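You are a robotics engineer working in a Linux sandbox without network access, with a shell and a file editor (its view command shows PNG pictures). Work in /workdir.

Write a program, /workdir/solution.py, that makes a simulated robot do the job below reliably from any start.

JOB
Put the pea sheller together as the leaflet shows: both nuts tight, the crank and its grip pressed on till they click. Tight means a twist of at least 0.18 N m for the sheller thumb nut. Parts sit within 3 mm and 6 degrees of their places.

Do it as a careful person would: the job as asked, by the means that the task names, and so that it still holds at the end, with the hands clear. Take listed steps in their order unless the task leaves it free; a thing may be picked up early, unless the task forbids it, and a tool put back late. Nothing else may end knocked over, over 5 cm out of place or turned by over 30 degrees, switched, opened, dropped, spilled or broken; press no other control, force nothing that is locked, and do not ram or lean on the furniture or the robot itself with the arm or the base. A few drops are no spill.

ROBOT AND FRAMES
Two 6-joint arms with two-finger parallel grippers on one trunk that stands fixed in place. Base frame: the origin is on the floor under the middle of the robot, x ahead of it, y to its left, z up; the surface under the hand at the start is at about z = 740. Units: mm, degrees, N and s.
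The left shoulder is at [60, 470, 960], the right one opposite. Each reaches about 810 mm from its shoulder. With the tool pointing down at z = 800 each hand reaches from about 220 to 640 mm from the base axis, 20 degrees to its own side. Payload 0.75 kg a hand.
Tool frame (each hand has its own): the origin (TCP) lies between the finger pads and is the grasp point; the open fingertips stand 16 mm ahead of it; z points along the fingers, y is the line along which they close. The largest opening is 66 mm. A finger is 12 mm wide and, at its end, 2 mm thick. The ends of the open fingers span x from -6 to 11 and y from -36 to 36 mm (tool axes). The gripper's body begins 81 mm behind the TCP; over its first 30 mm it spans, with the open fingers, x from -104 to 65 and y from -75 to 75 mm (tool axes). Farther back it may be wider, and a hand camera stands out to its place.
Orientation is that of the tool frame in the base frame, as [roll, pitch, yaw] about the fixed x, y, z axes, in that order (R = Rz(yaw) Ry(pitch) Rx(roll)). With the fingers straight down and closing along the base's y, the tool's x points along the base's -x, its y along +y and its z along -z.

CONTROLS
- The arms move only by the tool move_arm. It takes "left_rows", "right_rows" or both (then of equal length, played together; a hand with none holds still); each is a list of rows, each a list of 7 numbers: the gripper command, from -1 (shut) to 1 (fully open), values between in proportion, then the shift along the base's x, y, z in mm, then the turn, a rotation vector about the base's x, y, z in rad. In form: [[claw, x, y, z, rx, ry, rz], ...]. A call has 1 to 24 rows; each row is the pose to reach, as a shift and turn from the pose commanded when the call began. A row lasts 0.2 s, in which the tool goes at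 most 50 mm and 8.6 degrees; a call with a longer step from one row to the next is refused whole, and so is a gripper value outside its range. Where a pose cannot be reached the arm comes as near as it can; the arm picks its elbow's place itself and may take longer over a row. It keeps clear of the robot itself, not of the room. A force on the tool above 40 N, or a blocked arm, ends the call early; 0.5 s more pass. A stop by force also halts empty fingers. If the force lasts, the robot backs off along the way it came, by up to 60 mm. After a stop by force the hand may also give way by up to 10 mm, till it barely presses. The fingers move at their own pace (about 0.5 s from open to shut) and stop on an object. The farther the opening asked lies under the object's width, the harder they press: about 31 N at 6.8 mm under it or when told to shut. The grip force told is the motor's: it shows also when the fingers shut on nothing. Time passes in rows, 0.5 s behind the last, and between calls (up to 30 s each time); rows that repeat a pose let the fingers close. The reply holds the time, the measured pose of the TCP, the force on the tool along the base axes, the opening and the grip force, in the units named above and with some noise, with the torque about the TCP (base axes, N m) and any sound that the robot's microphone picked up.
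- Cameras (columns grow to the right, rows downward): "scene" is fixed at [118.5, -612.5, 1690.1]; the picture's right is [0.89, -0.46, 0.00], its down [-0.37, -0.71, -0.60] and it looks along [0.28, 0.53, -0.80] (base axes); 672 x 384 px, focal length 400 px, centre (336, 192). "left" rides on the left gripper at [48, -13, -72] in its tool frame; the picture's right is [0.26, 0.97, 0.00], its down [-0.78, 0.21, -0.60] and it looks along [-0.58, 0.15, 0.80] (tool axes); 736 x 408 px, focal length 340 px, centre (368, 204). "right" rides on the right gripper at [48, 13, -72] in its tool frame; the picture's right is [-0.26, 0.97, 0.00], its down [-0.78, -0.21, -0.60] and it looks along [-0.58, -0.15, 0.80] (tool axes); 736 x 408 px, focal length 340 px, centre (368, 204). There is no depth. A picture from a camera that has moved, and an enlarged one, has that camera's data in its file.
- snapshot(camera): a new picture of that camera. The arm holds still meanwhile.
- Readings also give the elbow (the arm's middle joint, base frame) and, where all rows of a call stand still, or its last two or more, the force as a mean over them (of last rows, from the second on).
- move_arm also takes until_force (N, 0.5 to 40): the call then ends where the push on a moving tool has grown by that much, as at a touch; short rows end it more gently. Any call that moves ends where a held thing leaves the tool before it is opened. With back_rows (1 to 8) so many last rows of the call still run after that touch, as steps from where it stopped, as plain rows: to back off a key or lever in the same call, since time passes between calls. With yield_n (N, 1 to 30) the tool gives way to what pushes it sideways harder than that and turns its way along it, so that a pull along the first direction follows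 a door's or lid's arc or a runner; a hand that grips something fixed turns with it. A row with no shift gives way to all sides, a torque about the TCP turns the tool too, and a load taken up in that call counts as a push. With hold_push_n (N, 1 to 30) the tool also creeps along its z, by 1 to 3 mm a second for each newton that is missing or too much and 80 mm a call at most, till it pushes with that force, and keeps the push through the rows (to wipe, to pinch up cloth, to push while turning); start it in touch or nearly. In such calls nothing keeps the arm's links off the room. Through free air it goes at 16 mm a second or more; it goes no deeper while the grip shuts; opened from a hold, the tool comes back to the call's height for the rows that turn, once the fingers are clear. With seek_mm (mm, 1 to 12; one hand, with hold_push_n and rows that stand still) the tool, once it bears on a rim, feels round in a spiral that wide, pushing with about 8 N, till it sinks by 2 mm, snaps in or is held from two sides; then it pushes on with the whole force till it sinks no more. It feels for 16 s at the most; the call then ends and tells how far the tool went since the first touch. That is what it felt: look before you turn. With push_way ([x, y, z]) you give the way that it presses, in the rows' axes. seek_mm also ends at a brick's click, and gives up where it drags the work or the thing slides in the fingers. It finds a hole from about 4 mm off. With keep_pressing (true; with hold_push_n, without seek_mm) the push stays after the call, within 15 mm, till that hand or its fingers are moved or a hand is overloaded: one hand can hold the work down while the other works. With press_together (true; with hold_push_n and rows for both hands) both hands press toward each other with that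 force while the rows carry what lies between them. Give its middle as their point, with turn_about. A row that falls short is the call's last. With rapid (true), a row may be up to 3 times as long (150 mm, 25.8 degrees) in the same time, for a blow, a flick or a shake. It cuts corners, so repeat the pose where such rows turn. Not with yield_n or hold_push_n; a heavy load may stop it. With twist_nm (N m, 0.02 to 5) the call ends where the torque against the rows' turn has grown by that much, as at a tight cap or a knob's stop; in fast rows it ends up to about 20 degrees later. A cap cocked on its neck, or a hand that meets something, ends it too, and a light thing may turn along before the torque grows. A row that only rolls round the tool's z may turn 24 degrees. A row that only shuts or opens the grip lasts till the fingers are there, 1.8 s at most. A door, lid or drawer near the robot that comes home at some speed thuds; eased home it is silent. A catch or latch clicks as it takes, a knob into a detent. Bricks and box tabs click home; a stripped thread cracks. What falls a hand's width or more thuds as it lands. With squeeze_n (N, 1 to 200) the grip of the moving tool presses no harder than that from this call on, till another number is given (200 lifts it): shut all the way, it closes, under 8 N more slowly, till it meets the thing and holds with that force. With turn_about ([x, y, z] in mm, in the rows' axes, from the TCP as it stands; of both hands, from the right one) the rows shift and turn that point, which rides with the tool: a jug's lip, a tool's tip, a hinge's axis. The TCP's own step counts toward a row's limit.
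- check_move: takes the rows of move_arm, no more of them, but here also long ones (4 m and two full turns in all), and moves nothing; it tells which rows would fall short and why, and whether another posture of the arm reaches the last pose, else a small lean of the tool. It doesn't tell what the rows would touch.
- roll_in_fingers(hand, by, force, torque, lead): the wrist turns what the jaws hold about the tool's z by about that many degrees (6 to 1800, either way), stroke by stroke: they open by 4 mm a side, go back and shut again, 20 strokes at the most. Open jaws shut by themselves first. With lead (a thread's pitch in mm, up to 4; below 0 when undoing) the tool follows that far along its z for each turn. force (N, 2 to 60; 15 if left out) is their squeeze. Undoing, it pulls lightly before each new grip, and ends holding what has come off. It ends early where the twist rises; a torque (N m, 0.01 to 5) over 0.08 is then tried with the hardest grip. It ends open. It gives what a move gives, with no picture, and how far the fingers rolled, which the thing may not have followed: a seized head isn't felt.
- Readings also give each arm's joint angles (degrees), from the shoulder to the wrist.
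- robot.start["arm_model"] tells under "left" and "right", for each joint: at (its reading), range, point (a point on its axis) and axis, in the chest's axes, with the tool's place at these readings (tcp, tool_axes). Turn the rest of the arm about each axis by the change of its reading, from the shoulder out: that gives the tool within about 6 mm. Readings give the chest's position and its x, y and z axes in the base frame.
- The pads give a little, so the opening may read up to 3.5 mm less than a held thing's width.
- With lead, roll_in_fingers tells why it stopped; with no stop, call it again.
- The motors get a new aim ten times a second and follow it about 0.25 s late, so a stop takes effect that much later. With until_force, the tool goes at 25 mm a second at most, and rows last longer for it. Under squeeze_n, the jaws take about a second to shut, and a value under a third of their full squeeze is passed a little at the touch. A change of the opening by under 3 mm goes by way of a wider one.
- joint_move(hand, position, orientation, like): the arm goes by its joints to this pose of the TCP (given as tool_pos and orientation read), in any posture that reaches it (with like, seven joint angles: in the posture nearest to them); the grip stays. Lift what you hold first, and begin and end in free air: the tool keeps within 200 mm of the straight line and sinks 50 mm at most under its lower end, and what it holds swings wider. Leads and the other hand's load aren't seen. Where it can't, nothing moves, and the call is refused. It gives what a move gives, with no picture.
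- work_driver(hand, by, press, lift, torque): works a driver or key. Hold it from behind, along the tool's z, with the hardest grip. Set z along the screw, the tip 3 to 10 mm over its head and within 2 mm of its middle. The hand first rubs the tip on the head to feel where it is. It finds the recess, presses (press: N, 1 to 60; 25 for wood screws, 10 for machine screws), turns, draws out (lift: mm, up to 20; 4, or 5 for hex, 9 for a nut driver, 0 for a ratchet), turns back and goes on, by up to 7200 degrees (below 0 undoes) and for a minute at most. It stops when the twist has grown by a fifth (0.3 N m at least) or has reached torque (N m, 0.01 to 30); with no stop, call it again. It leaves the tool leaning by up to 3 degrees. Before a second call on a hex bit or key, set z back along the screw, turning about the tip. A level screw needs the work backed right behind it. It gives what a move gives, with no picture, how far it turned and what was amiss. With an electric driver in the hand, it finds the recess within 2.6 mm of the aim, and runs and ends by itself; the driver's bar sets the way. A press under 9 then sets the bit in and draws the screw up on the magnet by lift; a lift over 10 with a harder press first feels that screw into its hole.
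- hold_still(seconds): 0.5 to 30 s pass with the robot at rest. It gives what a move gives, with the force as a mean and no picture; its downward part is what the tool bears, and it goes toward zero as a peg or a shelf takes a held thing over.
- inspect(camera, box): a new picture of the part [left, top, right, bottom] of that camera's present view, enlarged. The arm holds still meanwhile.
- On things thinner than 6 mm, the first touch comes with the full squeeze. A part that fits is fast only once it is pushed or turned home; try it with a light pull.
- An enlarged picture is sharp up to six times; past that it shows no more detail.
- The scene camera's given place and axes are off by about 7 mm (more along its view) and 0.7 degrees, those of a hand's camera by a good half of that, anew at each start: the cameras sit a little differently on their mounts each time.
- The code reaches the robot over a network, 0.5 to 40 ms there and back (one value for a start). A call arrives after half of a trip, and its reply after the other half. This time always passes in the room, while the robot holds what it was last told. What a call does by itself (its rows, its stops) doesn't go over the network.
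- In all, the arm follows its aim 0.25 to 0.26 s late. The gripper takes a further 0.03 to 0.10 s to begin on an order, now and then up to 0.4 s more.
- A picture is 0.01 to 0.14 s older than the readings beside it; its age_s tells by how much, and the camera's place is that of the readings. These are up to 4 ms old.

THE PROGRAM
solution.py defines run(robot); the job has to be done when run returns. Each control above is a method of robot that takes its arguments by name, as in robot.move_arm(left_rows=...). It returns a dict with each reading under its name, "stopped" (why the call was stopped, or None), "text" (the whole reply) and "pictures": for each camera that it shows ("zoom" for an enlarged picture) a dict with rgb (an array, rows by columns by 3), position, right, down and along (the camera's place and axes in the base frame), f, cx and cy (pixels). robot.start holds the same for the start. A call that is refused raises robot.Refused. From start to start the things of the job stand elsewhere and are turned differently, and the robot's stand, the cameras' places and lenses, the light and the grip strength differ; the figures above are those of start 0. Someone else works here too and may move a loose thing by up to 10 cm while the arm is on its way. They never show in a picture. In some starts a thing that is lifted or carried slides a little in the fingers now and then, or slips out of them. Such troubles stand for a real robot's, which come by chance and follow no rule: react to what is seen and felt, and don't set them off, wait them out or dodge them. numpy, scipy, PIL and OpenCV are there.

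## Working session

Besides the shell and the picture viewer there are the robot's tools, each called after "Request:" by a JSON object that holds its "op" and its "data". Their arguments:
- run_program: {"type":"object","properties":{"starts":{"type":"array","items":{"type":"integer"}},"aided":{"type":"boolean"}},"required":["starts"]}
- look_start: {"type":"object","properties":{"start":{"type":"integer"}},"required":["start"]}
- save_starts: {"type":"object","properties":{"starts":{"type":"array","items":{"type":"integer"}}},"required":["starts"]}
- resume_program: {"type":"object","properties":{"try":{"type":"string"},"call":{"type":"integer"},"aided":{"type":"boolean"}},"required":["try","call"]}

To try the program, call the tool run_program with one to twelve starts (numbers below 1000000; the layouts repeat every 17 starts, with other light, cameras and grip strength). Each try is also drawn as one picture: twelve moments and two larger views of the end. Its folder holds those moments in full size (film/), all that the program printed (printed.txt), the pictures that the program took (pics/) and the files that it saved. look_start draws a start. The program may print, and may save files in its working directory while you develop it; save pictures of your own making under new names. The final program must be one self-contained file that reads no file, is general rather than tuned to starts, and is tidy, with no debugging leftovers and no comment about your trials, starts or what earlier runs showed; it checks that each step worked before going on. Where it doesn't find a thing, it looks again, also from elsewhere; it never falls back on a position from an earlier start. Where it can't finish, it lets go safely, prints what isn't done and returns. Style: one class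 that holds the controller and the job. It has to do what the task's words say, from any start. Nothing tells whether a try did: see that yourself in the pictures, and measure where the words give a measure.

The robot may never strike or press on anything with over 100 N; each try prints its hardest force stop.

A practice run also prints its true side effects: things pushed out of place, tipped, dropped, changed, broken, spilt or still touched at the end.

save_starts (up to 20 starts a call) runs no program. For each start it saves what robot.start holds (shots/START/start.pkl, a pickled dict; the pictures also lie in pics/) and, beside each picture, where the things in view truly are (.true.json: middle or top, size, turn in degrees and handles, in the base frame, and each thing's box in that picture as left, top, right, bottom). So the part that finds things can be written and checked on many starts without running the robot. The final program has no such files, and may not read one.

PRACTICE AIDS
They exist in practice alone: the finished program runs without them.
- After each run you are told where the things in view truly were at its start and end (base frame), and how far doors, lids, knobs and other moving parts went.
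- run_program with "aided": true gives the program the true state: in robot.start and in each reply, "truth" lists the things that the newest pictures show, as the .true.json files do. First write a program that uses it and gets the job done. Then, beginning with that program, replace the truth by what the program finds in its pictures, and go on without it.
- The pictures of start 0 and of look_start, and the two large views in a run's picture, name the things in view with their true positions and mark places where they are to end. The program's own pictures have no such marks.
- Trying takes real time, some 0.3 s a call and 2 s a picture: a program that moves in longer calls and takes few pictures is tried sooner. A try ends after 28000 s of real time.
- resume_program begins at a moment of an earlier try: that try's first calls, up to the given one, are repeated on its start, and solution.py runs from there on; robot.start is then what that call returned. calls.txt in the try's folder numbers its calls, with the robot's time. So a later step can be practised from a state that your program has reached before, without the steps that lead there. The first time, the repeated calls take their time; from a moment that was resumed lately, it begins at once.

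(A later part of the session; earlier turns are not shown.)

```bash
cd /workdir && ls && ls src dev runs && wc -l src/*.py dev/*.py
```

```text
build.py
dev
pics
runs
shots
solution.py
src
start0
tab.py
v
dev:
bundle.py
cal_fit.pkl
crop.py
dbg.py
e1.py
e2.py
e3.py
e4.py
frame_fit.pkl
kin.py
lib0.py
mont.py
shapes_p.py
t1.py
t10.py
t11.py
t2.py
t3.py
t4.py
t5.py
t6.py
t7.py
t8.py
t9.py
vis.py

runs:
002_start1
003_start1
004_start1
005_start1
006_start1
007_start1
008_start12
008_start29
009_start12
009_start29
010_start12
011_start1
012_start1
013_start0
013_start10
013_start14
013_start8

src:
a_geom.py
b_shapes.py
c_view.py
d_kin.py
e_arm.py
f_plan.py
  226 src/a_geom.py
  128 src/b_shapes.py
  159 src/c_view.py
  136 src/d_kin.py
  188 src/e_arm.py
  116 src/f_plan.py
   50 dev/bundle.py
   12 dev/crop.py
   18 dev/dbg.py
   28 dev/e1.py
   25 dev/e2.py
   51 dev/e3.py
   34 dev/e4.py
   21 dev/kin.py
   64 dev/lib0.py
   11 dev/mont.py
   70 dev/shapes_p.py
   16 dev/t1.py
   26 dev/t10.py
   15 dev/t11.py
   21 dev/t2.py
   28 dev/t3.py
   10 dev/t4.py
   32 dev/t5.py
   41 dev/t6.py
   10 dev/t7.py
   16 dev/t8.py
   22 dev/t9.py
   26 dev/vis.py
 1600 total
```

```bash
cd /workdir && for s in 0 8 14; do echo == $s; tail -n 25 runs/013_start$s/o.txt; done; echo == 10; tail -n 70 runs/013_start10/o.txt
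```

```text
== 0
left 0.56 [ 0.65  0.12  0.22 -2.05  1.58 -1.91] [ 0.12  0.18 -0.48 -0.15 -2.49 -3.01] [ 60.39 469.95 960.01] [359.82  41.18 740.  ] 87.21712526545815
left 0.61 [ 0.92 -0.18  0.36 -2.69  1.9  -0.16] [-0.11  0.11 -0.52 -0.08 -2.77 -2.94] [ 60.5  469.91 959.83] [358.02  40.57 740.07] 85.98002582426373
left 0.49 [ 1.05 -0.35  0.36 -2.79  2.08  0.16] [-0.06  0.06 -0.55 -0.08 -2.67 -2.82] [ 60.59 469.89 959.22] [357.71  40.98 740.35] 85.81145131527033
left 0.55 [ 1.03 -0.33  0.3  -2.8   2.13  0.18] [-0.07  0.08 -0.55 -0.12 -2.69 -2.78] [ 60.57 469.93 959.11] [357.76  40.86 740.39] 85.83425750533183
Traceback (most recent call last):
  File "solution.py", line 1001, in run
    if max(t['size'])>190 or seen.get(key,0)>=2 or not ((px>25)&(px<v.size-25)).all() or not v.unhidden(P[None],())[0] or v.scale(P)<.75: continue
           ~^^^^^^^^
KeyError: 'size'

== 8
left 0.57 [ 0.25  0.07  0.07 -0.46 -0.08 -1.7 ] [-0.21  0.25 -0.22  4.94 -0.55  2.07] [ 60.18 470.06 960.03] [443.77 -28.32 740.03] -90.42879756183031
left 0.57 [ 0.23 -0.07  0.14 -0.46  0.04 -1.67] [-0.29  0.3  -0.21  4.85 -0.64  2.15] [ 60.14 470.08 959.68] [443.73 -27.57 740.19] -90.35642737763337
left 0.48 [ 0.26  0.44 -0.71 -0.46  0.32 -2.16] [-0.35  0.41 -0.2   4.6  -0.61  2.26] [ 60.05 470.25 959.22] [446.48 -29.08 740.39] -89.83706972286788
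left 0.44 [ 0.21  0.43 -0.67 -0.44  0.33 -2.19] [-0.41  0.41 -0.2   4.61 -0.67  2.29] [ 60.09 470.2  959.26] [446.27 -29.22 740.37] -89.82084499675422
Traceback (most recent call last):
  File "solution.py", line 997, in run
    j.travel(a,q); v=j.look(a); shots.append(dict(light(v),kind='survey',h=a.name))
    ~~~~~~~~^^^^^
  File "solution.py", line 932, in travel
    raise Setback("the arm was stopped: " + self.reply["stopped"])
<run_path>.Setback: the arm was stopped: stopped in row 4 (left hand): the force on the tool passed its limit at 40 N (the readings are from after the stop); the commanded pose is now the measured one

== 14
left 0.54 [-0.23 -0.01 -0.06 -0.67  0.91  1.63] [ 0.07 -0.02 -0.13 -2.03  3.56  4.93] [ 60.07 470.13 960.45] [510.95 166.06 739.93] 150.6483675897827
left 0.55 [ 0.11  0.16 -0.2  -0.86  0.45  3.25] [ 0.19 -0.16 -0.17 -1.82  3.74  4.88] [ 59.96 470.31 960.26] [512.16 163.43 740.02] 149.41251551309335
left 0.45 [ 0.24  0.08 -0.1  -0.96  0.49  3.64] [ 0.16 -0.18 -0.19 -1.84  3.7   4.94] [ 60.05 470.3  960.27] [511.48 163.91 740.01] 149.22185408511228
left 0.5 [ 0.31  0.14 -0.22 -0.97  0.51  3.72] [ 0.19 -0.2  -0.2  -1.85  3.75  4.99] [ 60.1  470.3  960.19] [512.22 163.97 740.05] 149.2651052258231
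Traceback (most recent call last):
  File "solution.py", line 1001, in run
    if max(t['size'])>190 or seen.get(key,0)>=2 or not ((px>25)&(px<v.size-25)).all() or not v.unhidden(P[None],())[0] or v.scale(P)<.75: continue
           ~^^^^^^^^
KeyError: 'size'

== 10
left 0.63 [ 0.03 -0.04 -0.11 -0.42  0.09 -0.4 ] [-0.07  0.25 -0.52  1.23 -0.36 -0.12] [ 60.13 469.98 960.18] [438.5   91.39 739.96] 108.86689436243694
left 0.61 [ 0.12  0.01 -0.14 -0.48  0.03  0.17] [-0.07  0.22 -0.53  1.25 -0.36 -0.1 ] [ 60.11 470.03 960.04] [438.9   90.57 740.02] 108.48538391214521
left 0.57 [ 0.12  0.12 -0.2  -0.53 -0.08 -0.02] [-0.09  0.28 -0.52  1.08 -0.33 -0.01] [ 60.08 470.07 960.1 ] [439.71  89.96 740.  ] 108.72495064842963
left 0.6 [ 0.13  0.18 -0.29 -0.52 -0.07  0.04] [-0.09  0.26 -0.54  1.09 -0.29  0.03] [ 60.05 470.09 960.02] [440.03  89.67 740.04] 108.68824893792923
right 0.18 [0. 0. 0. 0. 0. 0.] [-0.13 -0.11  0.04  0.65  0.22 -3.52] [  60.1 -470.   960.1] [440.03  89.67 740.04] 108.68824893792923
right 0.64 [ 1.07  0.31  0.16 -3.59 -0.34  1.78] [-0.02 -0.13  0.03  0.68  0.36 -3.49] [  59.9  -468.97  959.89] [439.89  88.18 740.09] 108.65625949659108
right 0.63 [ 0.59  0.39 -0.22 -2.98  0.23  0.7 ] [-0.03 -0.28 -0.03  0.95  0.45 -3.25] [  59.93 -467.6   959.2 ] [441.24  88.16 740.29] 108.97083742954149
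right 0.62 [ 0.56  0.48 -0.34 -2.96  0.18  0.58] [-0.02 -0.22 -0.01  0.88  0.51 -3.22] [  59.9  -467.65  959.18] [441.66  88.6  740.29] 109.03302848540508
settle [ 0.8  -1.46 -0.22] 1 [-0.21 -0.17 -1.23] [ 0.01  0.24 -5.52]
settle [ 0.47 -0.94  0.39] 2 [-0.34 -0.44 -0.02] [ 0.49 -0.84 -5.91]
settle [ 0.73 -1.12 -0.1 ] 4 [ 0.02  0.47 -0.51] [ 0.12  0.18 -6.53]
settle [ 0.11 -1.69 -0.63] 4 [ 0.01 -0.19  1.38] [-0.18 -0.79 -6.53]
settle [-0.28 -1.85 -0.42] 7 [ 0.01  0.25 -1.74] [ 1.43 -0.34 -3.03]
settle [ 1.09 -0.52  0.37] 6 [ 0.08 -0.23  1.16] [ 0.6  -0.42 -7.75]
```

```bash
cd /workdir && cat src/a_geom.py src/b_shapes.py
```

```text
"""Assembles the pea sheller with two arms, guided by the hand cameras.

The parts are described as solids.  Their poses are measured by fitting the
solids' edges to the pictures, and every part is set against the frame as the
same camera sees it, so the arms' own errors drop out.
"""
import itertools

import cv2
import numpy as np
from scipy.spatial import ConvexHull
from scipy.spatial.transform import Rotation

X, Y, Z = np.eye(3)


# ---------------------------------------------------------------- rigid motions

def unit(v):
    v = np.asarray(v, float)
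    return v / np.maximum(np.linalg.norm(v, axis=-1, keepdims=True), 1e-12)


def rot(vector):
    return cv2.Rodrigues(np.asarray(vector, float))[0]


def rotvec(matrix):
    return Rotation.from_matrix(matrix).as_rotvec()


def turn(axis, degrees):
    return rot(unit(axis) * np.radians(degrees))


def pose(position=(0, 0, 0), rotation=None):
    result = np.eye(4)
    result[:3, 3] = position
    if rotation is not None:
        result[:3, :3] = rotation
    return result


def spin(axis, degrees):
    return pose(rotation=turn(axis, degrees))


def inv(t):
    return pose(-t[:3, :3].T @ t[:3, 3], t[:3, :3].T)


def apply(t, points):
    return np.asarray(points, float) @ t[:3, :3].T + t[:3, 3]


def shifted(t, shift):
    return pose(t[:3, 3] + shift, t[:3, :3])


def nudge(t, twist):
    """The pose moved by a twist (turn in rad, shift in mm) in its own axes."""
    return t @ pose(twist[3:], rot(twist[:3]))


def offset(a, b):
    """The twist that nudges pose a to pose b."""
    d = inv(a) @ b
    return np.r_[rotvec(d[:3, :3]), d[:3, 3]]


def skew(v):
    return np.array([[0, -v[2], v[1]], [v[2], 0, -v[0]], [-v[1], v[0], 0.]])


def adjoint(t):
    """Takes a twist in the axes of t to the axes in which t is given."""
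    r = t[:3, :3]
    return np.block([[r, np.zeros((3, 3))], [skew(t[:3, 3]) @ r, r]])


def angle(a, b):
    return float(np.degrees(np.arccos(np.clip(unit(a) @ unit(b), -1, 1))))


def swing(a, b):
    """The shortest rotation that takes direction a to direction b."""
    return turn(np.cross(a, b), angle(a, b))


def heading(v):
    return float(np.degrees(np.arctan2(v[1], v[0])))


def orthonormal(m):
    u, _, vt = np.linalg.svd(m)
    return u @ vt


def spread(degrees, mm):
    """A covariance of twists from standard deviations of turn and shift."""
    return np.diag(np.r_[np.radians(np.ones(3) * degrees), np.ones(3) * mm] ** 2)


# ---------------------------------------------------------------- solids

class Piece:
    """A convex solid with the straight edges, circles and cones that outline it."""

    def __init__(self, corners, lines=(), circles=(), cones=(), solid=True, trust=1.0):
        self.corners = np.array(corners, float)
        self.lines, self.circles, self.cones = list(lines), list(circles), list(cones)
        self.solid, self.trust = solid, trust


def loft(first, second, trust=1.0):
    first, second = np.array(first, float), np.array(second, float)
    lines = [*zip(first, second), *zip(first, np.roll(first, 1, 0)), *zip(second, np.roll(second, 1, 0))]
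    return [Piece(np.r_[first, second], lines, trust=trust)]


def slab(x, outline, trust=1.0):
    """An outline in y and z, drawn out along x."""
    return loft(*([(end, y, z) for y, z in outline] for end in x), trust=trust)


def box(x, y, z, trust=1.0):
    return slab(x, [(y[0], z[0]), (y[1], z[0]), (y[1], z[1]), (y[0], z[1])], trust)


def ring(centre, axis, radius, count):
    u = unit(np.cross(axis, X if abs(axis[0]) < 0.9 else Y))
    v = np.cross(axis, u)
    a = np.arange(count)[:, None] * 2 * np.pi / count
    return centre + radius * (np.cos(a) * u + np.sin(a) * v), np.cos(a) * v - np.sin(a) * u


def lathe(origin, axis, profile, trust=1.0):
    """A convex turned solid from (radius, height) pairs."""
    stations = [(np.array(origin, float) + axis * h, r) for r, h in profile]
    corners = np.vstack([ring(c, axis, r, 12)[0] for c, r in stations])
    return [Piece(corners, circles=[(c, axis, r) for c, r in stations],
                  cones=[(*a, *b) for a, b in zip(stations, stations[1:])], trust=trust)]


def rim(centre, axis, radius, trust=1.0):
    """The mouth of a hole."""
    return [Piece([centre], circles=[(np.array(centre, float), axis, radius)], solid=False, trust=trust)]


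class Shape:
    """A rigid thing made of pieces: its edges for fitting, its planes for rays and clearance."""

    def __init__(self, pieces, step=2.0):
        self.step = step
        self.pieces = pieces
        self.solids = [p for p in pieces if p.solid]
        planes = [np.unique(ConvexHull(p.corners).equations.round(4), axis=0) for p in self.solids]
        self.starts = np.cumsum([0] + [len(p) for p in planes[:-1]])
        self.planes = np.vstack(planes).astype(np.float32)
        self.corners = np.vstack([p.corners for p in self.solids])
        self.low, self.high = self.corners.min(0), self.corners.max(0)
        self.centre = (self.low + self.high) / 2
        self.radius = np.linalg.norm(self.corners - self.centre, axis=1).max()
        self.points, self.tangents, self.trust = self._creases()

    def _along(self, a, b):
        count = max(1, int(np.linalg.norm(b - a) / self.step))
        share = (np.arange(count)[:, None] + 0.5) / count
        return a + share * (b - a), np.tile(unit(b - a), (count, 1))

    def _creases(self):
        rows = []
        for piece in self.pieces:
            for a, b in piece.lines:
                points, tangents = self._along(a, b)
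                u = unit(np.cross(tangents[0], [0.31, 0.53, 0.79]))
                around = np.arange(16)[:, None] * np.pi / 8
                probes = points[:, None] + 0.3 * (np.cos(around) * u + np.sin(around) * np.cross(tangents[0], u))
                inside = (self.distance(probes.reshape(-1, 3)) < 0).reshape(-1, 16).sum(1)
                real = (inside < 16) & (inside != 8)
                rows.append(np.c_[points, tangents, np.full(len(points), piece.trust)][real])
            for centre, axis, radius in piece.circles:
                points, tangents = ring(centre, axis, radius, max(10, int(2 * np.pi * radius / self.step)))
                real = self.distance(points) > -0.2
                rows.append(np.c_[points, tangents, np.full(len(points), piece.trust)][real])
        rows = np.vstack(rows)
        rows = rows[np.sort(np.unique(rows[:, :3].round(1), axis=0, return_index=True)[1])]
        return rows[:, :3], rows[:, 3:6], rows[:, 6]

    def edges(self, eye):
        """Points, tangents and trust of the creases, and of round outlines as seen from eye."""
        rows = [(self.points, self.tangents, self.trust)]
        for piece in self.pieces:
            for a, ra, b, rb in piece.cones:
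                axis, length = unit(b - a), np.linalg.norm(b - a)
                height = (eye - a) @ axis
                side = eye - a - height * axis
                cos = (ra + (rb - ra) * height / length) / max(np.linalg.norm(side), 1e-6)
                if abs(cos) < 0.98 and length > 0.8 * self.step:
                    for sign in (-1, 1):
                        out = cos * unit(side) + sign * np.sqrt(1 - cos * cos) * np.cross(axis, unit(side))
                        points, tangents = self._along(a + ra * out, b + rb * out)
                        rows.append((points, tangents, np.full(len(points), 1.5 * piece.trust)))
        return [np.concatenate(column) for column in zip(*rows)]

    def distance(self, points):
        """A lower bound of each point's distance from the shape, below zero inside."""
        heights = np.asarray(points, np.float32) @ self.planes[:, :3].T + self.planes[:, 3]
        return np.maximum.reduceat(heights, self.starts, axis=1).min(1)

    def hides(self, eye, points, grow=-0.15):
        """Which of the points the shape, grown by that much, hides from eye."""
        rays = points - eye
        share = np.clip(rays @ (self.centre - eye) / (rays * rays).sum(1), 0, 1)
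        near = np.linalg.norm(eye + share[:, None] * rays - self.centre, axis=1) < self.radius + 2 * abs(grow)
        hidden = np.zeros(len(points), bool)
        if near.any():
            rate = rays[near].astype(np.float32) @ self.planes[:, :3].T
            rate[np.abs(rate) < 1e-7] = 1e-7
            at = (grow - self.planes[:, :3] @ eye - self.planes[:, 3]).astype(np.float32) / rate
            enter = np.maximum.reduceat(np.where(rate < 0, at, 0), self.starts, axis=1)
            leave = np.minimum.reduceat(np.where(rate > 0, at, 1), self.starts, axis=1)
            hidden[near] = (np.maximum(enter, 0) < np.minimum(leave, 1)).any(1)
        return hidden



# ---------------------------------------------------------------- the things

def frame_shape():
    pieces = box((-77.4, 77.4), (-101.6, 101.6), (0, 10.5), 0.3)
    for side in (-1, 1):
        x = (side * 62 - 5.8, side * 62 + 5.8)
        pieces += box(x, (-28.9, 28.9), (10.5, 59.2))
        pieces += lathe((side * 62, 20, 0), Z, [(3, 140.2), (3, 162.5), (1.2, 165)])
        for end in (-1, 1):
            pieces += box(x, (end * 11.15, end * 28.9), (59.2, 140.2))
            pieces += slab(x, [(end * 28.9, 39.5), (end * 52, 61.5), (end * 52, 69.4), (end * 28.9, 69.4)])
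            pieces += lathe((side * 62, end * 42, 0), Z, [(2.9, 69.4), (2.9, 87.5), (1.2, 89.5)])
            pieces += box((side * 45.4, side * 48.9), (end * 36, end * 92.3), (10.5, 16.4), 0.5)
            pieces += box((-36, 36), (end * (64.1 + side * 31.7), end * (64.1 + side * 35.2)), (10.5, 16.4), 0.5)
    return Shape(pieces, 3.0)


def fork_shape():
    pieces = box((-6.7, 6.7), (-10.4, 10.4), (0, 8.7))
    for side in (-1, 1):
        pieces += box((-6.7, 6.7), (side * 5.6, side * 10.4), (8.7, 48.8))
        pieces += box((side * 6.7, side * 10), (-15, 15), (0, 8.7))
        for end in (-1, 1):
            pieces += box((side * 6.7, side * 10), (end * 5.6, end * 15), (8.7, 48.8))
    return Shape(pieces, 1.5)


def block_shape():
    pieces = box((-6.7, 6.7), (-10.4, 10.4), (0, 13.7)) + lathe((0, 0, 0), Z, [(3.5, 13.7), (3.5, 22.6), (2.3, 24.1)])
    return Shape(pieces + box((-10, -6.7), (-15, 15), (0, 13.7)) + box((6.7, 10), (-15, 15), (0, 13.7)), 1.2)


def roller_shape(driven):
    pieces = lathe((0, 0, 0), X, [(13.5, -36.2), (15, -34.7), (15, 34.7), (13.5, 36.2)])
    for side, end in ((-1, 76.2), (1, 82 if driven else 76.2)):
        pieces += lathe((0, 0, 0), side * X, [(7.5, 36.2), (7.5, 51.5)])
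        pieces += lathe((0, 0, 0), side * X, [(5, 51.5), (5, end)])
    return Shape(pieces + (lathe((0, 0, 0), X, [(3.9, 82), (3.9, 98.8), (2.5, 100.2)]) if driven else []))


def guide_shape():
    pieces = box((-25, 25), (-20, 20), (11.5, 14.5)) + box((-55, 55), (-3.9, 3.9), (0, 11.5))
    for side in (-1, 1):
        pieces += box((side * 22.2, side * 25), (-20, 20), (14.5, 28.5))
        pieces += lathe((side * 62, 0, 0), Z, [(7.9, 0), (7.9, 11)])
        pieces += rim((side * 62, 0, 11), Z, 3.6) + rim((side * 62, 0, 0), Z, 3.6)
    return Shape(pieces)


def catcher_shape():
    pieces = box((-42.5, 42.5), (-29, 29), (0, 3.2))
    for side in (-1, 1):
        pieces += box((side * 39.7, side * 42.5), (-29, 29), (3.2, 29.3))
        pieces += box((-39.7, 39.7), (side * 26.2, side * 29), (3.2, 29.3))
    return Shape(pieces, 2.5)


def bridge_shape():
    pieces = box((-74, 74), (-26.1, 28.8), (0, 8)) + box((-29.2, 29.2), (-5.4, 5.4), (8, 23.7), 0.5)
    for x, z in itertools.product((-62, 62), (0, 8)):
        pieces += rim((x, 20, z), Z, 3.7, 1.5)
    return Shape(pieces, 2.5)


def crank_shape():
    pieces = lathe((0, 0, 0), Z, [(12, 0), (12, 21.3), (11, 22.3)]) + box((10, 44), (-6.7, 6.7), (0, 7.9))
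    pieces += lathe((52, 0, 0), Z, [(10, 0), (10, 8.9)]) + lathe((52, 0, 0), Z, [(3.5, 8.9), (3.5, 27.4), (2.5, 28.4)])
    return Shape(pieces + rim((0, 0, 0), Z, 4.5), 1.5)


def grip_shape():
    pieces = lathe((0, 0, 0), Z, [(9.5, 0), (9.5, 22)]) + rim((0, 0, 0), Z, 4)
    return Shape(pieces + lathe((0, 0, 0), Z, [(9.5, 22), (11, 28.3), (10.9, 34.8), (6.9, 40)]), 1.2)


def nut_shape():
    pieces = lathe((0, 0, 0), Z, [(7, 0), (7, 5.8)]) + lathe((0, 0, 0), Z, [(13, 5.8), (13, 16.1), (12.3, 16.8)])
    return Shape(pieces + rim((0, 0, 16), Z, 3.1) + rim((0, 0, 0), Z, 3.3), 1.2)


def spring_shape():
    pieces = lathe((0, 0, 0), Z, [(6.5, 0.5), (6.5, 17)])
    return Shape(pieces + rim((0, 0, 17), Z, 4) + rim((0, 0, 0.5), Z, 4), 1.0)


def finger_shape(width):
    """The two fingers in the tool's axes."""
    pieces = []
    for side in (-1, 1):
        def cut(z, x0, x1):
            inner, outer = (side * (width / 2 - 0.34 + slope * (15 - z)) for slope in (0.0975, 0.408))
            return [(x0, inner, z), (x1, inner, z), (x1, outer + side * 0.05, z), (x0, outer + side * 0.05, z)]
        tip, front, rear = (loft(cut(15, -0.5, 9.8), cut(-2.4, -6.6, 13.5)),
                            loft(cut(-2.4, 3.3, 13.5), cut(-30, 8.9, 19.4)),
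                            loft(cut(-2.4, -6.6, 3.3), cut(-30, -16.2, -6.3)))
        tip[0].lines, front[0].lines, rear[0].lines = tip[0].lines[:8], front[0].lines[:4], rear[0].lines[:4]
        root = loft(cut(-30, -16.2, 19.4), cut(-60, -26, 29))
        root[0].lines = []
        pieces += tip + front + rear + root
    return Shape(pieces, 1.5)


FRAME = frame_shape()


def hand_balls(width):
    """Points with radii that cover a gripper, in the tool's axes."""
    balls = []
    for back in (0, 3, 6.5, 10, 14, 18, 23, 28, 33, 39, 46, 54, 63, 74, 86):
        radius = max(0.0, (back - 25) * 0.08)
        rear, front = max(-0.5 - 0.35 * back, -26), min(9.8 + 0.27 * back, 29)
        inner, outer = (width / 2 + min(slope * back, most) for slope, most in ((0.09, 6), (0.41, 27)))
        for x in np.linspace(rear + radius, front - radius, 4 if back < 12 else 6):
            for y in np.linspace(inner + radius, outer + 0.3 - radius, 1 + (back > 1) + (back > 25)):
                balls += [(x, side * y, 15.5 - back, radius) for side in (-1, 1)]
    balls += [(x, y, -96, 15) for x in (-12, 12) for y in range(-64, 65, 16)]
    balls += [(x, y, z, 18) for x in (-45, -68, -90) for y in (-12, 12) for z in (-104, -128)]
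    balls += [(x, 0, z, radius) for x, z, radius in ((56, -76, 24), (40, -100, 20), (0, -135, 42), (0, -190, 45))]
    return np.array(balls)


class Thing:
    """Something on the table, where it is believed to be."""

    def __init__(self, name, shape, place=None):
        self.name, self.shape, self.pose = name, shape, place
```

```bash
cd /workdir && cat src/c_view.py src/d_kin.py
```

```text
# ---------------------------------------------------------------- pictures

class Fit:
    """A fitted pose, what the picture tells about it, and how well the edges agreed."""

    def __init__(self, place, information=None, score=0.0, count=0):
        self.pose, self.score, self.count = place, score, count
        self.information = np.zeros((6, 6)) if information is None else information


class View:
    """One picture with the pose of its camera; finds shapes in it by their edges."""

    def __init__(self, picture, camera):
        self.rgb = np.asarray(picture["rgb"])
        self.f, self.middle = picture["f"], np.array([picture["cx"], picture["cy"]]) - 0.5
        self.camera = camera
        self.size = np.array(self.rgb.shape[1::-1])
        self.tone = cv2.GaussianBlur(self._tones(self.rgb), (0, 0), 0.8)
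        self.fingers = []
        self._levels = {}

    @staticmethod
    def _tones(rgb):
        """Log brightness and two stretched colour differences, so that shadows count for little."""
        r, g, b = np.log(rgb.astype(np.float32) + 12).transpose(2, 0, 1)
        return np.dstack([(r + g + b) / 3, 1.5 * (r - g), 1.5 * (g - b)])

    @property
    def eye(self):
        return self.camera[:3, 3]

    def project(self, points):
        p = apply(inv(self.camera), points)
        return self.middle + self.f * p[..., :2] / np.maximum(p[..., 2:], 1)

    def ray(self, pixel):
        return unit(self.camera[:3, :3] @ np.r_[(np.asarray(pixel) - self.middle) / self.f, 1])

    def on_level(self, pixel, height):
        ray = self.ray(pixel)
        return self.eye + ray * (height - self.eye[2]) / min(ray[2], -0.05)

    def scale(self, point):
        """Pixels to the millimetre at a point."""
        return self.f / max((point - self.eye) @ self.camera[:3, 2], 20)

    def unhidden(self, points, others, fingers=True):
        seen = np.ones(len(points), bool)
        for bodies, grow in ((others, -0.15), (self.fingers if fingers else (), 0.4)):
            for shape, place in bodies:
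                back = inv(place)
                seen[seen] = ~shape.hides(apply(back, self.eye), apply(back, points[seen]), grow)
        return seen

    def visible(self, shape, place, others=(), most=700, fingers=True):
        """The edge samples of a shape that the picture should show."""
        eye = apply(inv(place), self.eye)
        points, tangents, trust = shape.edges(eye)
        pixels = self.project(apply(place, points))
        keep = np.flatnonzero(((pixels > 3) & (pixels < self.size - 4)).all(1))
        keep = keep[::1 + len(keep) // (3 * most)]
        keep = keep[~shape.hides(eye, points[keep])]
        keep = keep[self.unhidden(apply(place, points[keep]), others, fingers)]
        keep = keep[np.abs((unit(points[keep] - eye) * tangents[keep]).sum(1)) < 0.98]
        keep = keep[::1 + len(keep) // most]
        return points[keep], tangents[keep], trust[keep]

    def normals(self, place, points, tangents):
        pixels = self.project(apply(place, points))
        along = unit(self.project(apply(place, points + 0.1 * tangents)) - pixels)
        return pixels, np.c_[-along[:, 1], along[:, 0]]

    def jacobian(self, place, points, normals):
        """How far each edge moves across itself, in pixels, for a twist of the shape."""
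        local = inv(self.camera) @ place
        p = apply(local, points)
        pull = np.c_[normals, -(normals * p[:, :2]).sum(1) / p[:, 2]] * (self.f / p[:, 2:]) @ local[:3, :3]
        return np.c_[np.cross(points, pull), pull]

    def across(self, pixels, normals, reach, expected):
        """Distance along each normal to the likeliest edge in the picture, and its strength."""
        steps = np.arange(-reach - 2, reach + 3, dtype=np.float32)
        line = pixels[:, None] + steps[None, :, None] * normals[:, None]
        along = np.c_[normals[:, 1], -normals[:, 0]][:, None]
        tones = sum(cv2.remap(self.tone, (line + k * along).astype(np.float32), None, cv2.INTER_LINEAR,
                              borderMode=cv2.BORDER_REPLICATE) for k in (-1.5, 0, 1.5)) / 3
        slope = np.linalg.norm(tones[:, 2:] - tones[:, :-2], axis=2)
        left, mid, right = slope[:, :-2], slope[:, 1:-1], slope[:, 2:]
        strength = np.where((mid >= left) & (mid > right), mid ** 2 / (mid ** 2 + 0.09 ** 2), 0)
        best = (strength * np.exp(-0.5 * (steps[2:-2] / expected) ** 2)).argmax(1)
        row = np.arange(len(best))
        a, b, c = left[row, best], mid[row, best], right[row, best]
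        fine = np.clip(0.5 * (a - c) / np.minimum(a - 2 * b + c, -1e-6), -0.5, 0.5)
        return best - reach + fine, strength[row, best]

    def _oriented(self, level):
        """Edge strength in eight directions, in the picture shrunk level times."""
        if level not in self._levels:
            tone = cv2.resize(self.tone, None, fx=1 / level, fy=1 / level, interpolation=cv2.INTER_AREA)
            gx, gy = (cv2.Sobel(tone, cv2.CV_32F, *d) / 4 for d in ((1, 0), (0, 1)))
            xx, yy, xy = (gx * gx).sum(2), (gy * gy).sum(2), (gx * gy).sum(2)
            energy = xx + yy + 0.1 ** 2
            maps = []
            for a in np.arange(8) * np.pi / 8:
                part = np.maximum((xx - yy) * np.cos(2 * a) + 2 * xy * np.sin(2 * a), 0) / energy
                maps.append(cv2.GaussianBlur(part * part, (0, 0), 0.7))
            self._levels[level] = np.array(maps)
        return self._levels[level]

    def slide(self, shape, place, reach, others=(), most=250, fingers=True):
        """Shifts a shape across the picture, by up to reach mm, to where its edges agree best."""
        centre = apply(place, shape.centre)
        scale = self.scale(centre)
        level = int(np.clip(round(min(reach * scale / 14, shape.radius * scale / 14)), 1, 6))
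        points, tangents, trust = self.visible(shape, place, others, most, fingers)
        if len(points) < 8:
            return place, 0.0
        pixels, normals = self.normals(place, points, tangents)
        maps, n = self._oriented(level), int(np.ceil(reach * scale / level))
        spots = np.round((pixels + 0.5) / level - 0.5).astype(int)
        bins = np.round(np.arctan2(normals[:, 1], normals[:, 0]) * 8 / np.pi).astype(int) % 8
        span = np.arange(-n, n + 1)
        rows = np.clip(spots[:, 1, None] + span, 0, maps.shape[1] - 1)
        columns = np.clip(spots[:, 0, None] + span, 0, maps.shape[2] - 1)
        votes = np.tensordot(trust / trust.sum(), maps[bins[:, None, None], rows[:, :, None], columns[:, None]], 1)
        votes *= 1 - 0.1 * (span[:, None] ** 2 + span ** 2) / n ** 2
        row, column = np.unravel_index(votes.argmax(), votes.shape)
        target = self.project(centre) + level * np.array([span[column], span[row]])
        swung = swing(centre - self.eye, self.ray(target))
        return shifted(place, swung @ (centre - self.eye) + self.eye - centre), float(votes.max())

    def fit(self, shape, place, covariance, others=(), prior=None, reach=2.5, rounds=9, fingers=True):
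        """Refines a pose whose edges lie within reach mm; covariance tells how sure the prior is."""
        prior = place if prior is None else prior
        stiffness = np.linalg.inv(covariance)
        scale = self.scale(apply(place, shape.centre))
        noise = np.hypot(0.5, 0.12 * scale)
        widths = np.geomspace(max(reach * scale / 2, 2 * noise), 1.5 * noise, rounds)
        for k, width in enumerate(widths):
            if k % 3 == 0:
                points, tangents, trust = self.visible(shape, place, others, fingers=fingers)
                if len(points) < 10:
                    return Fit(place)
            pixels, normals = self.normals(place, points, tangents)
            gaps, strength = self.across(pixels, normals, int(2.5 * width) + 1, 1.3 * width)
            jacobian = self.jacobian(place, points, normals)
            pull, twist = offset(place, prior), np.zeros(6)
            share = min(1.0, 40 / len(points)) / noise ** 2
            for _ in range(3):
                weights = trust * strength / (1 + ((gaps - jacobian @ twist) / width) ** 2) ** 2
                information = share * (jacobian.T * weights) @ jacobian
                twist = np.linalg.solve(information + stiffness,
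                                        share * jacobian.T @ (weights * gaps) + stiffness @ pull)
            place = nudge(place, twist)
        agree = strength * np.exp(-0.5 * ((gaps - jacobian @ twist) / (1.5 * noise)) ** 2)
        return Fit(place, information, float(trust @ agree / trust.sum()), len(points))



# ---------------------------------------------------------------- arms

LINKS = np.array([(0, 0, 0), (59.5, 0, 300), (0, 0, 200), (0, 0, 100), (0, 0, 105), (0, 0, 94.8)])
AXES = np.array([Z, Y, Y, Z, Y, Z])
LOWEST = np.array([-170, -95, 9, -168, -98, -169.])
HIGHEST = np.array([170, 64, 165, 168, 119, 169.])
JERKINESS = np.array([0.07, 0.15, 0.14, 0.2, 0.14, 0.2])
OPENING = 66.0


def wrapped(degrees):
    return (degrees + 180) % 360 - 180


class Arm:
    """The geometry of one arm and what is known about its state; angles are in degrees."""

    def __init__(self, name, start):
        self.name = name
        self.side = 1 if name == "left" else -1
        self.signs = np.where(AXES[:, 2] > 0, -self.side, 1)
        self.shoulder = self.told_shoulder = np.array(start["chest position"]) + (60, 470 * self.side, 0)
        self.offsets = np.zeros(6)
        self.errors = slice(0, 15) if name == "left" else slice(15, 30)
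        tool, camera = self.told_tool(start), self.told_camera(start["pictures"][name])
        self.told_mount = pose((48.3, -12.8 * self.side, -72.4), tool[:3, :3].T @ camera[:3, :3])
        self.told_bias = camera[:3, 3] - (tool @ self.told_mount)[:3, 3]
        self.mount = self.told_mount
        self.read(start)
        self.aim = self.told_joints + (0, -0.6, -0.1, 0, 0, 0)
        self.sag = np.array([0, 0.1, 0, 0, 0, 0])
        self.claw = 1.0
        self.load = None
        self.hold = None

    def told_tool(self, reply):
        rotation = Rotation.from_euler("xyz", reply[self.name + "_orientation"], degrees=True)
        return pose(reply[self.name + "_tool_pos"], rotation.as_matrix())

    @staticmethod
    def told_camera(picture):
        axes = np.array([picture["right"], picture["down"], picture["along"]]).T
        return pose(picture["position"], orthonormal(axes))

    def read(self, reply):
        self.told_joints = np.delete(reply[self.name + "_joint angles"], 2) * self.signs
        self.match(self.told_tool(reply))
        self.width = reply[self.name + "_width"]
        self.force = np.array(reply[self.name + "_contact_force"])

    def match(self, told_tool):
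        """Refines the rounded joint readings by the finer reading of the tool's pose."""
        weights = np.r_[1500, 1500, 1500, 15, 15, 15]
        told_tool = shifted(told_tool, self.shoulder - self.told_shoulder)
        for _ in range(2):
            jacobian = self.jacobian(self.told_joints) * weights[:, None]
            gap = offset(self.forward(self.told_joints), told_tool) * weights
            self.told_joints = self.told_joints + np.linalg.solve(jacobian.T @ jacobian + np.eye(6), jacobian.T @ gap)

    @property
    def joints(self):
        return self.told_joints + self.offsets

    @property
    def tool(self):
        return self.forward(self.joints)

    def chain(self, joints):
        """The pose of the far end of each link."""
        joints = np.radians(joints)
        result, current = [], pose(self.shoulder)
        for j, (axis, link) in enumerate(zip(AXES, LINKS)):
            k = skew(axis)
            a = joints[..., j, None, None]
            step = np.zeros(joints.shape[:-1] + (4, 4))
            step[..., :3, :3] = np.eye(3) + np.sin(a) * k + (1 - np.cos(a)) * (k @ k)
            step[..., :3, 3], step[..., 3, 3] = step[..., :3, :3] @ link, 1
            current = current @ step
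            result.append(current)
        return result

    def forward(self, joints):
        return self.chain(joints)[-1]

    def jacobian(self, joints):
        """The twist of the tool, in its own axes, for a degree of each joint."""
        chain = self.chain(joints)
        back = inv(chain[-1])
        columns = [adjoint(back @ end @ pose(-link))[:, :3] @ axis for end, axis, link in zip(chain, AXES, LINKS)]
        return np.radians(np.array(columns).T)

    def inverse(self, tools, twist=0.0):
        """Joint angles for tool poses, with the forearm rolled nearest to twist; NaN if out of reach."""
        upper, bend = np.hypot(*LINKS[1, ::2]), np.arctan2(*LINKS[1, ::2])
        fore, hand = LINKS[2:4, 2].sum(), LINKS[4:, 2].sum()
        wrist = tools[..., :3, 3] - hand * tools[..., :3, 2] - self.shoulder
        span, out = np.linalg.norm(wrist, axis=-1), np.hypot(wrist[..., 0], wrist[..., 1])
        with np.errstate(invalid="ignore"):
            elbow = np.arccos((span ** 2 - upper ** 2 - fore ** 2) / (2 * upper * fore)) + bend
            lean = np.arccos((span ** 2 + upper ** 2 - fore ** 2) / (2 * upper * span))
        waist, lift = np.arctan2(wrist[..., 1], wrist[..., 0]), np.arctan2(out, wrist[..., 2]) - lean - bend
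        joints = np.zeros(span.shape + (6,))
        joints[..., :3] = np.degrees(np.stack([waist, lift, elbow], -1))
        m = np.swapaxes(self.chain(joints)[2][..., :3, :3], -1, -2) @ tools[..., :3, :3]
        roll = np.degrees(np.arctan2(m[..., 1, 2], m[..., 0, 2]))
        flip = np.abs(wrapped(roll - twist)) > 90
        joints[..., 3] = wrapped(roll + 180 * flip)
        joints[..., 4] = np.degrees(np.arccos(np.clip(m[..., 2, 2], -1, 1))) * (1 - 2 * flip)
        joints[..., 5] = wrapped(np.degrees(np.arctan2(m[..., 2, 1], -m[..., 2, 0])) + 180 * flip)
        return joints

    def lead(self, joints, way):
        """How far the aims must lie from the joints to move them forward (1), back (-1) or not at all (0)."""
        reach = np.linalg.norm((self.forward(joints)[..., :3, 3] - self.shoulder)[..., :2], axis=-1)
        friction = np.multiply.outer(np.ones_like(reach), [0.08, 0, 0.36, 0.1, 0.27, 0.1])
        friction[..., 1] = 0.45 + 0.0017 * reach
        return self.sag + friction * (way - np.eye(6)[1])

    @staticmethod
    def slack(joints):
        """Degrees to the nearest limit, the stretched elbow included; below zero if out of reach."""
        room = np.minimum(joints - LOWEST, HIGHEST - joints).min(-1)
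        return np.nan_to_num(np.minimum(room, joints[..., 2] - 27), nan=-99)

    def trace(self, tools, first):
        """The joint angles along tool poses, going on from first; None if they can't be followed."""
        path, previous = [], first
        for tool in tools:
            joints = self.inverse(tool, previous[3])
            if self.slack(joints) < -4 or np.abs(joints - previous).max() > 25:
                return None
            path.append(joints)
            previous = joints
```

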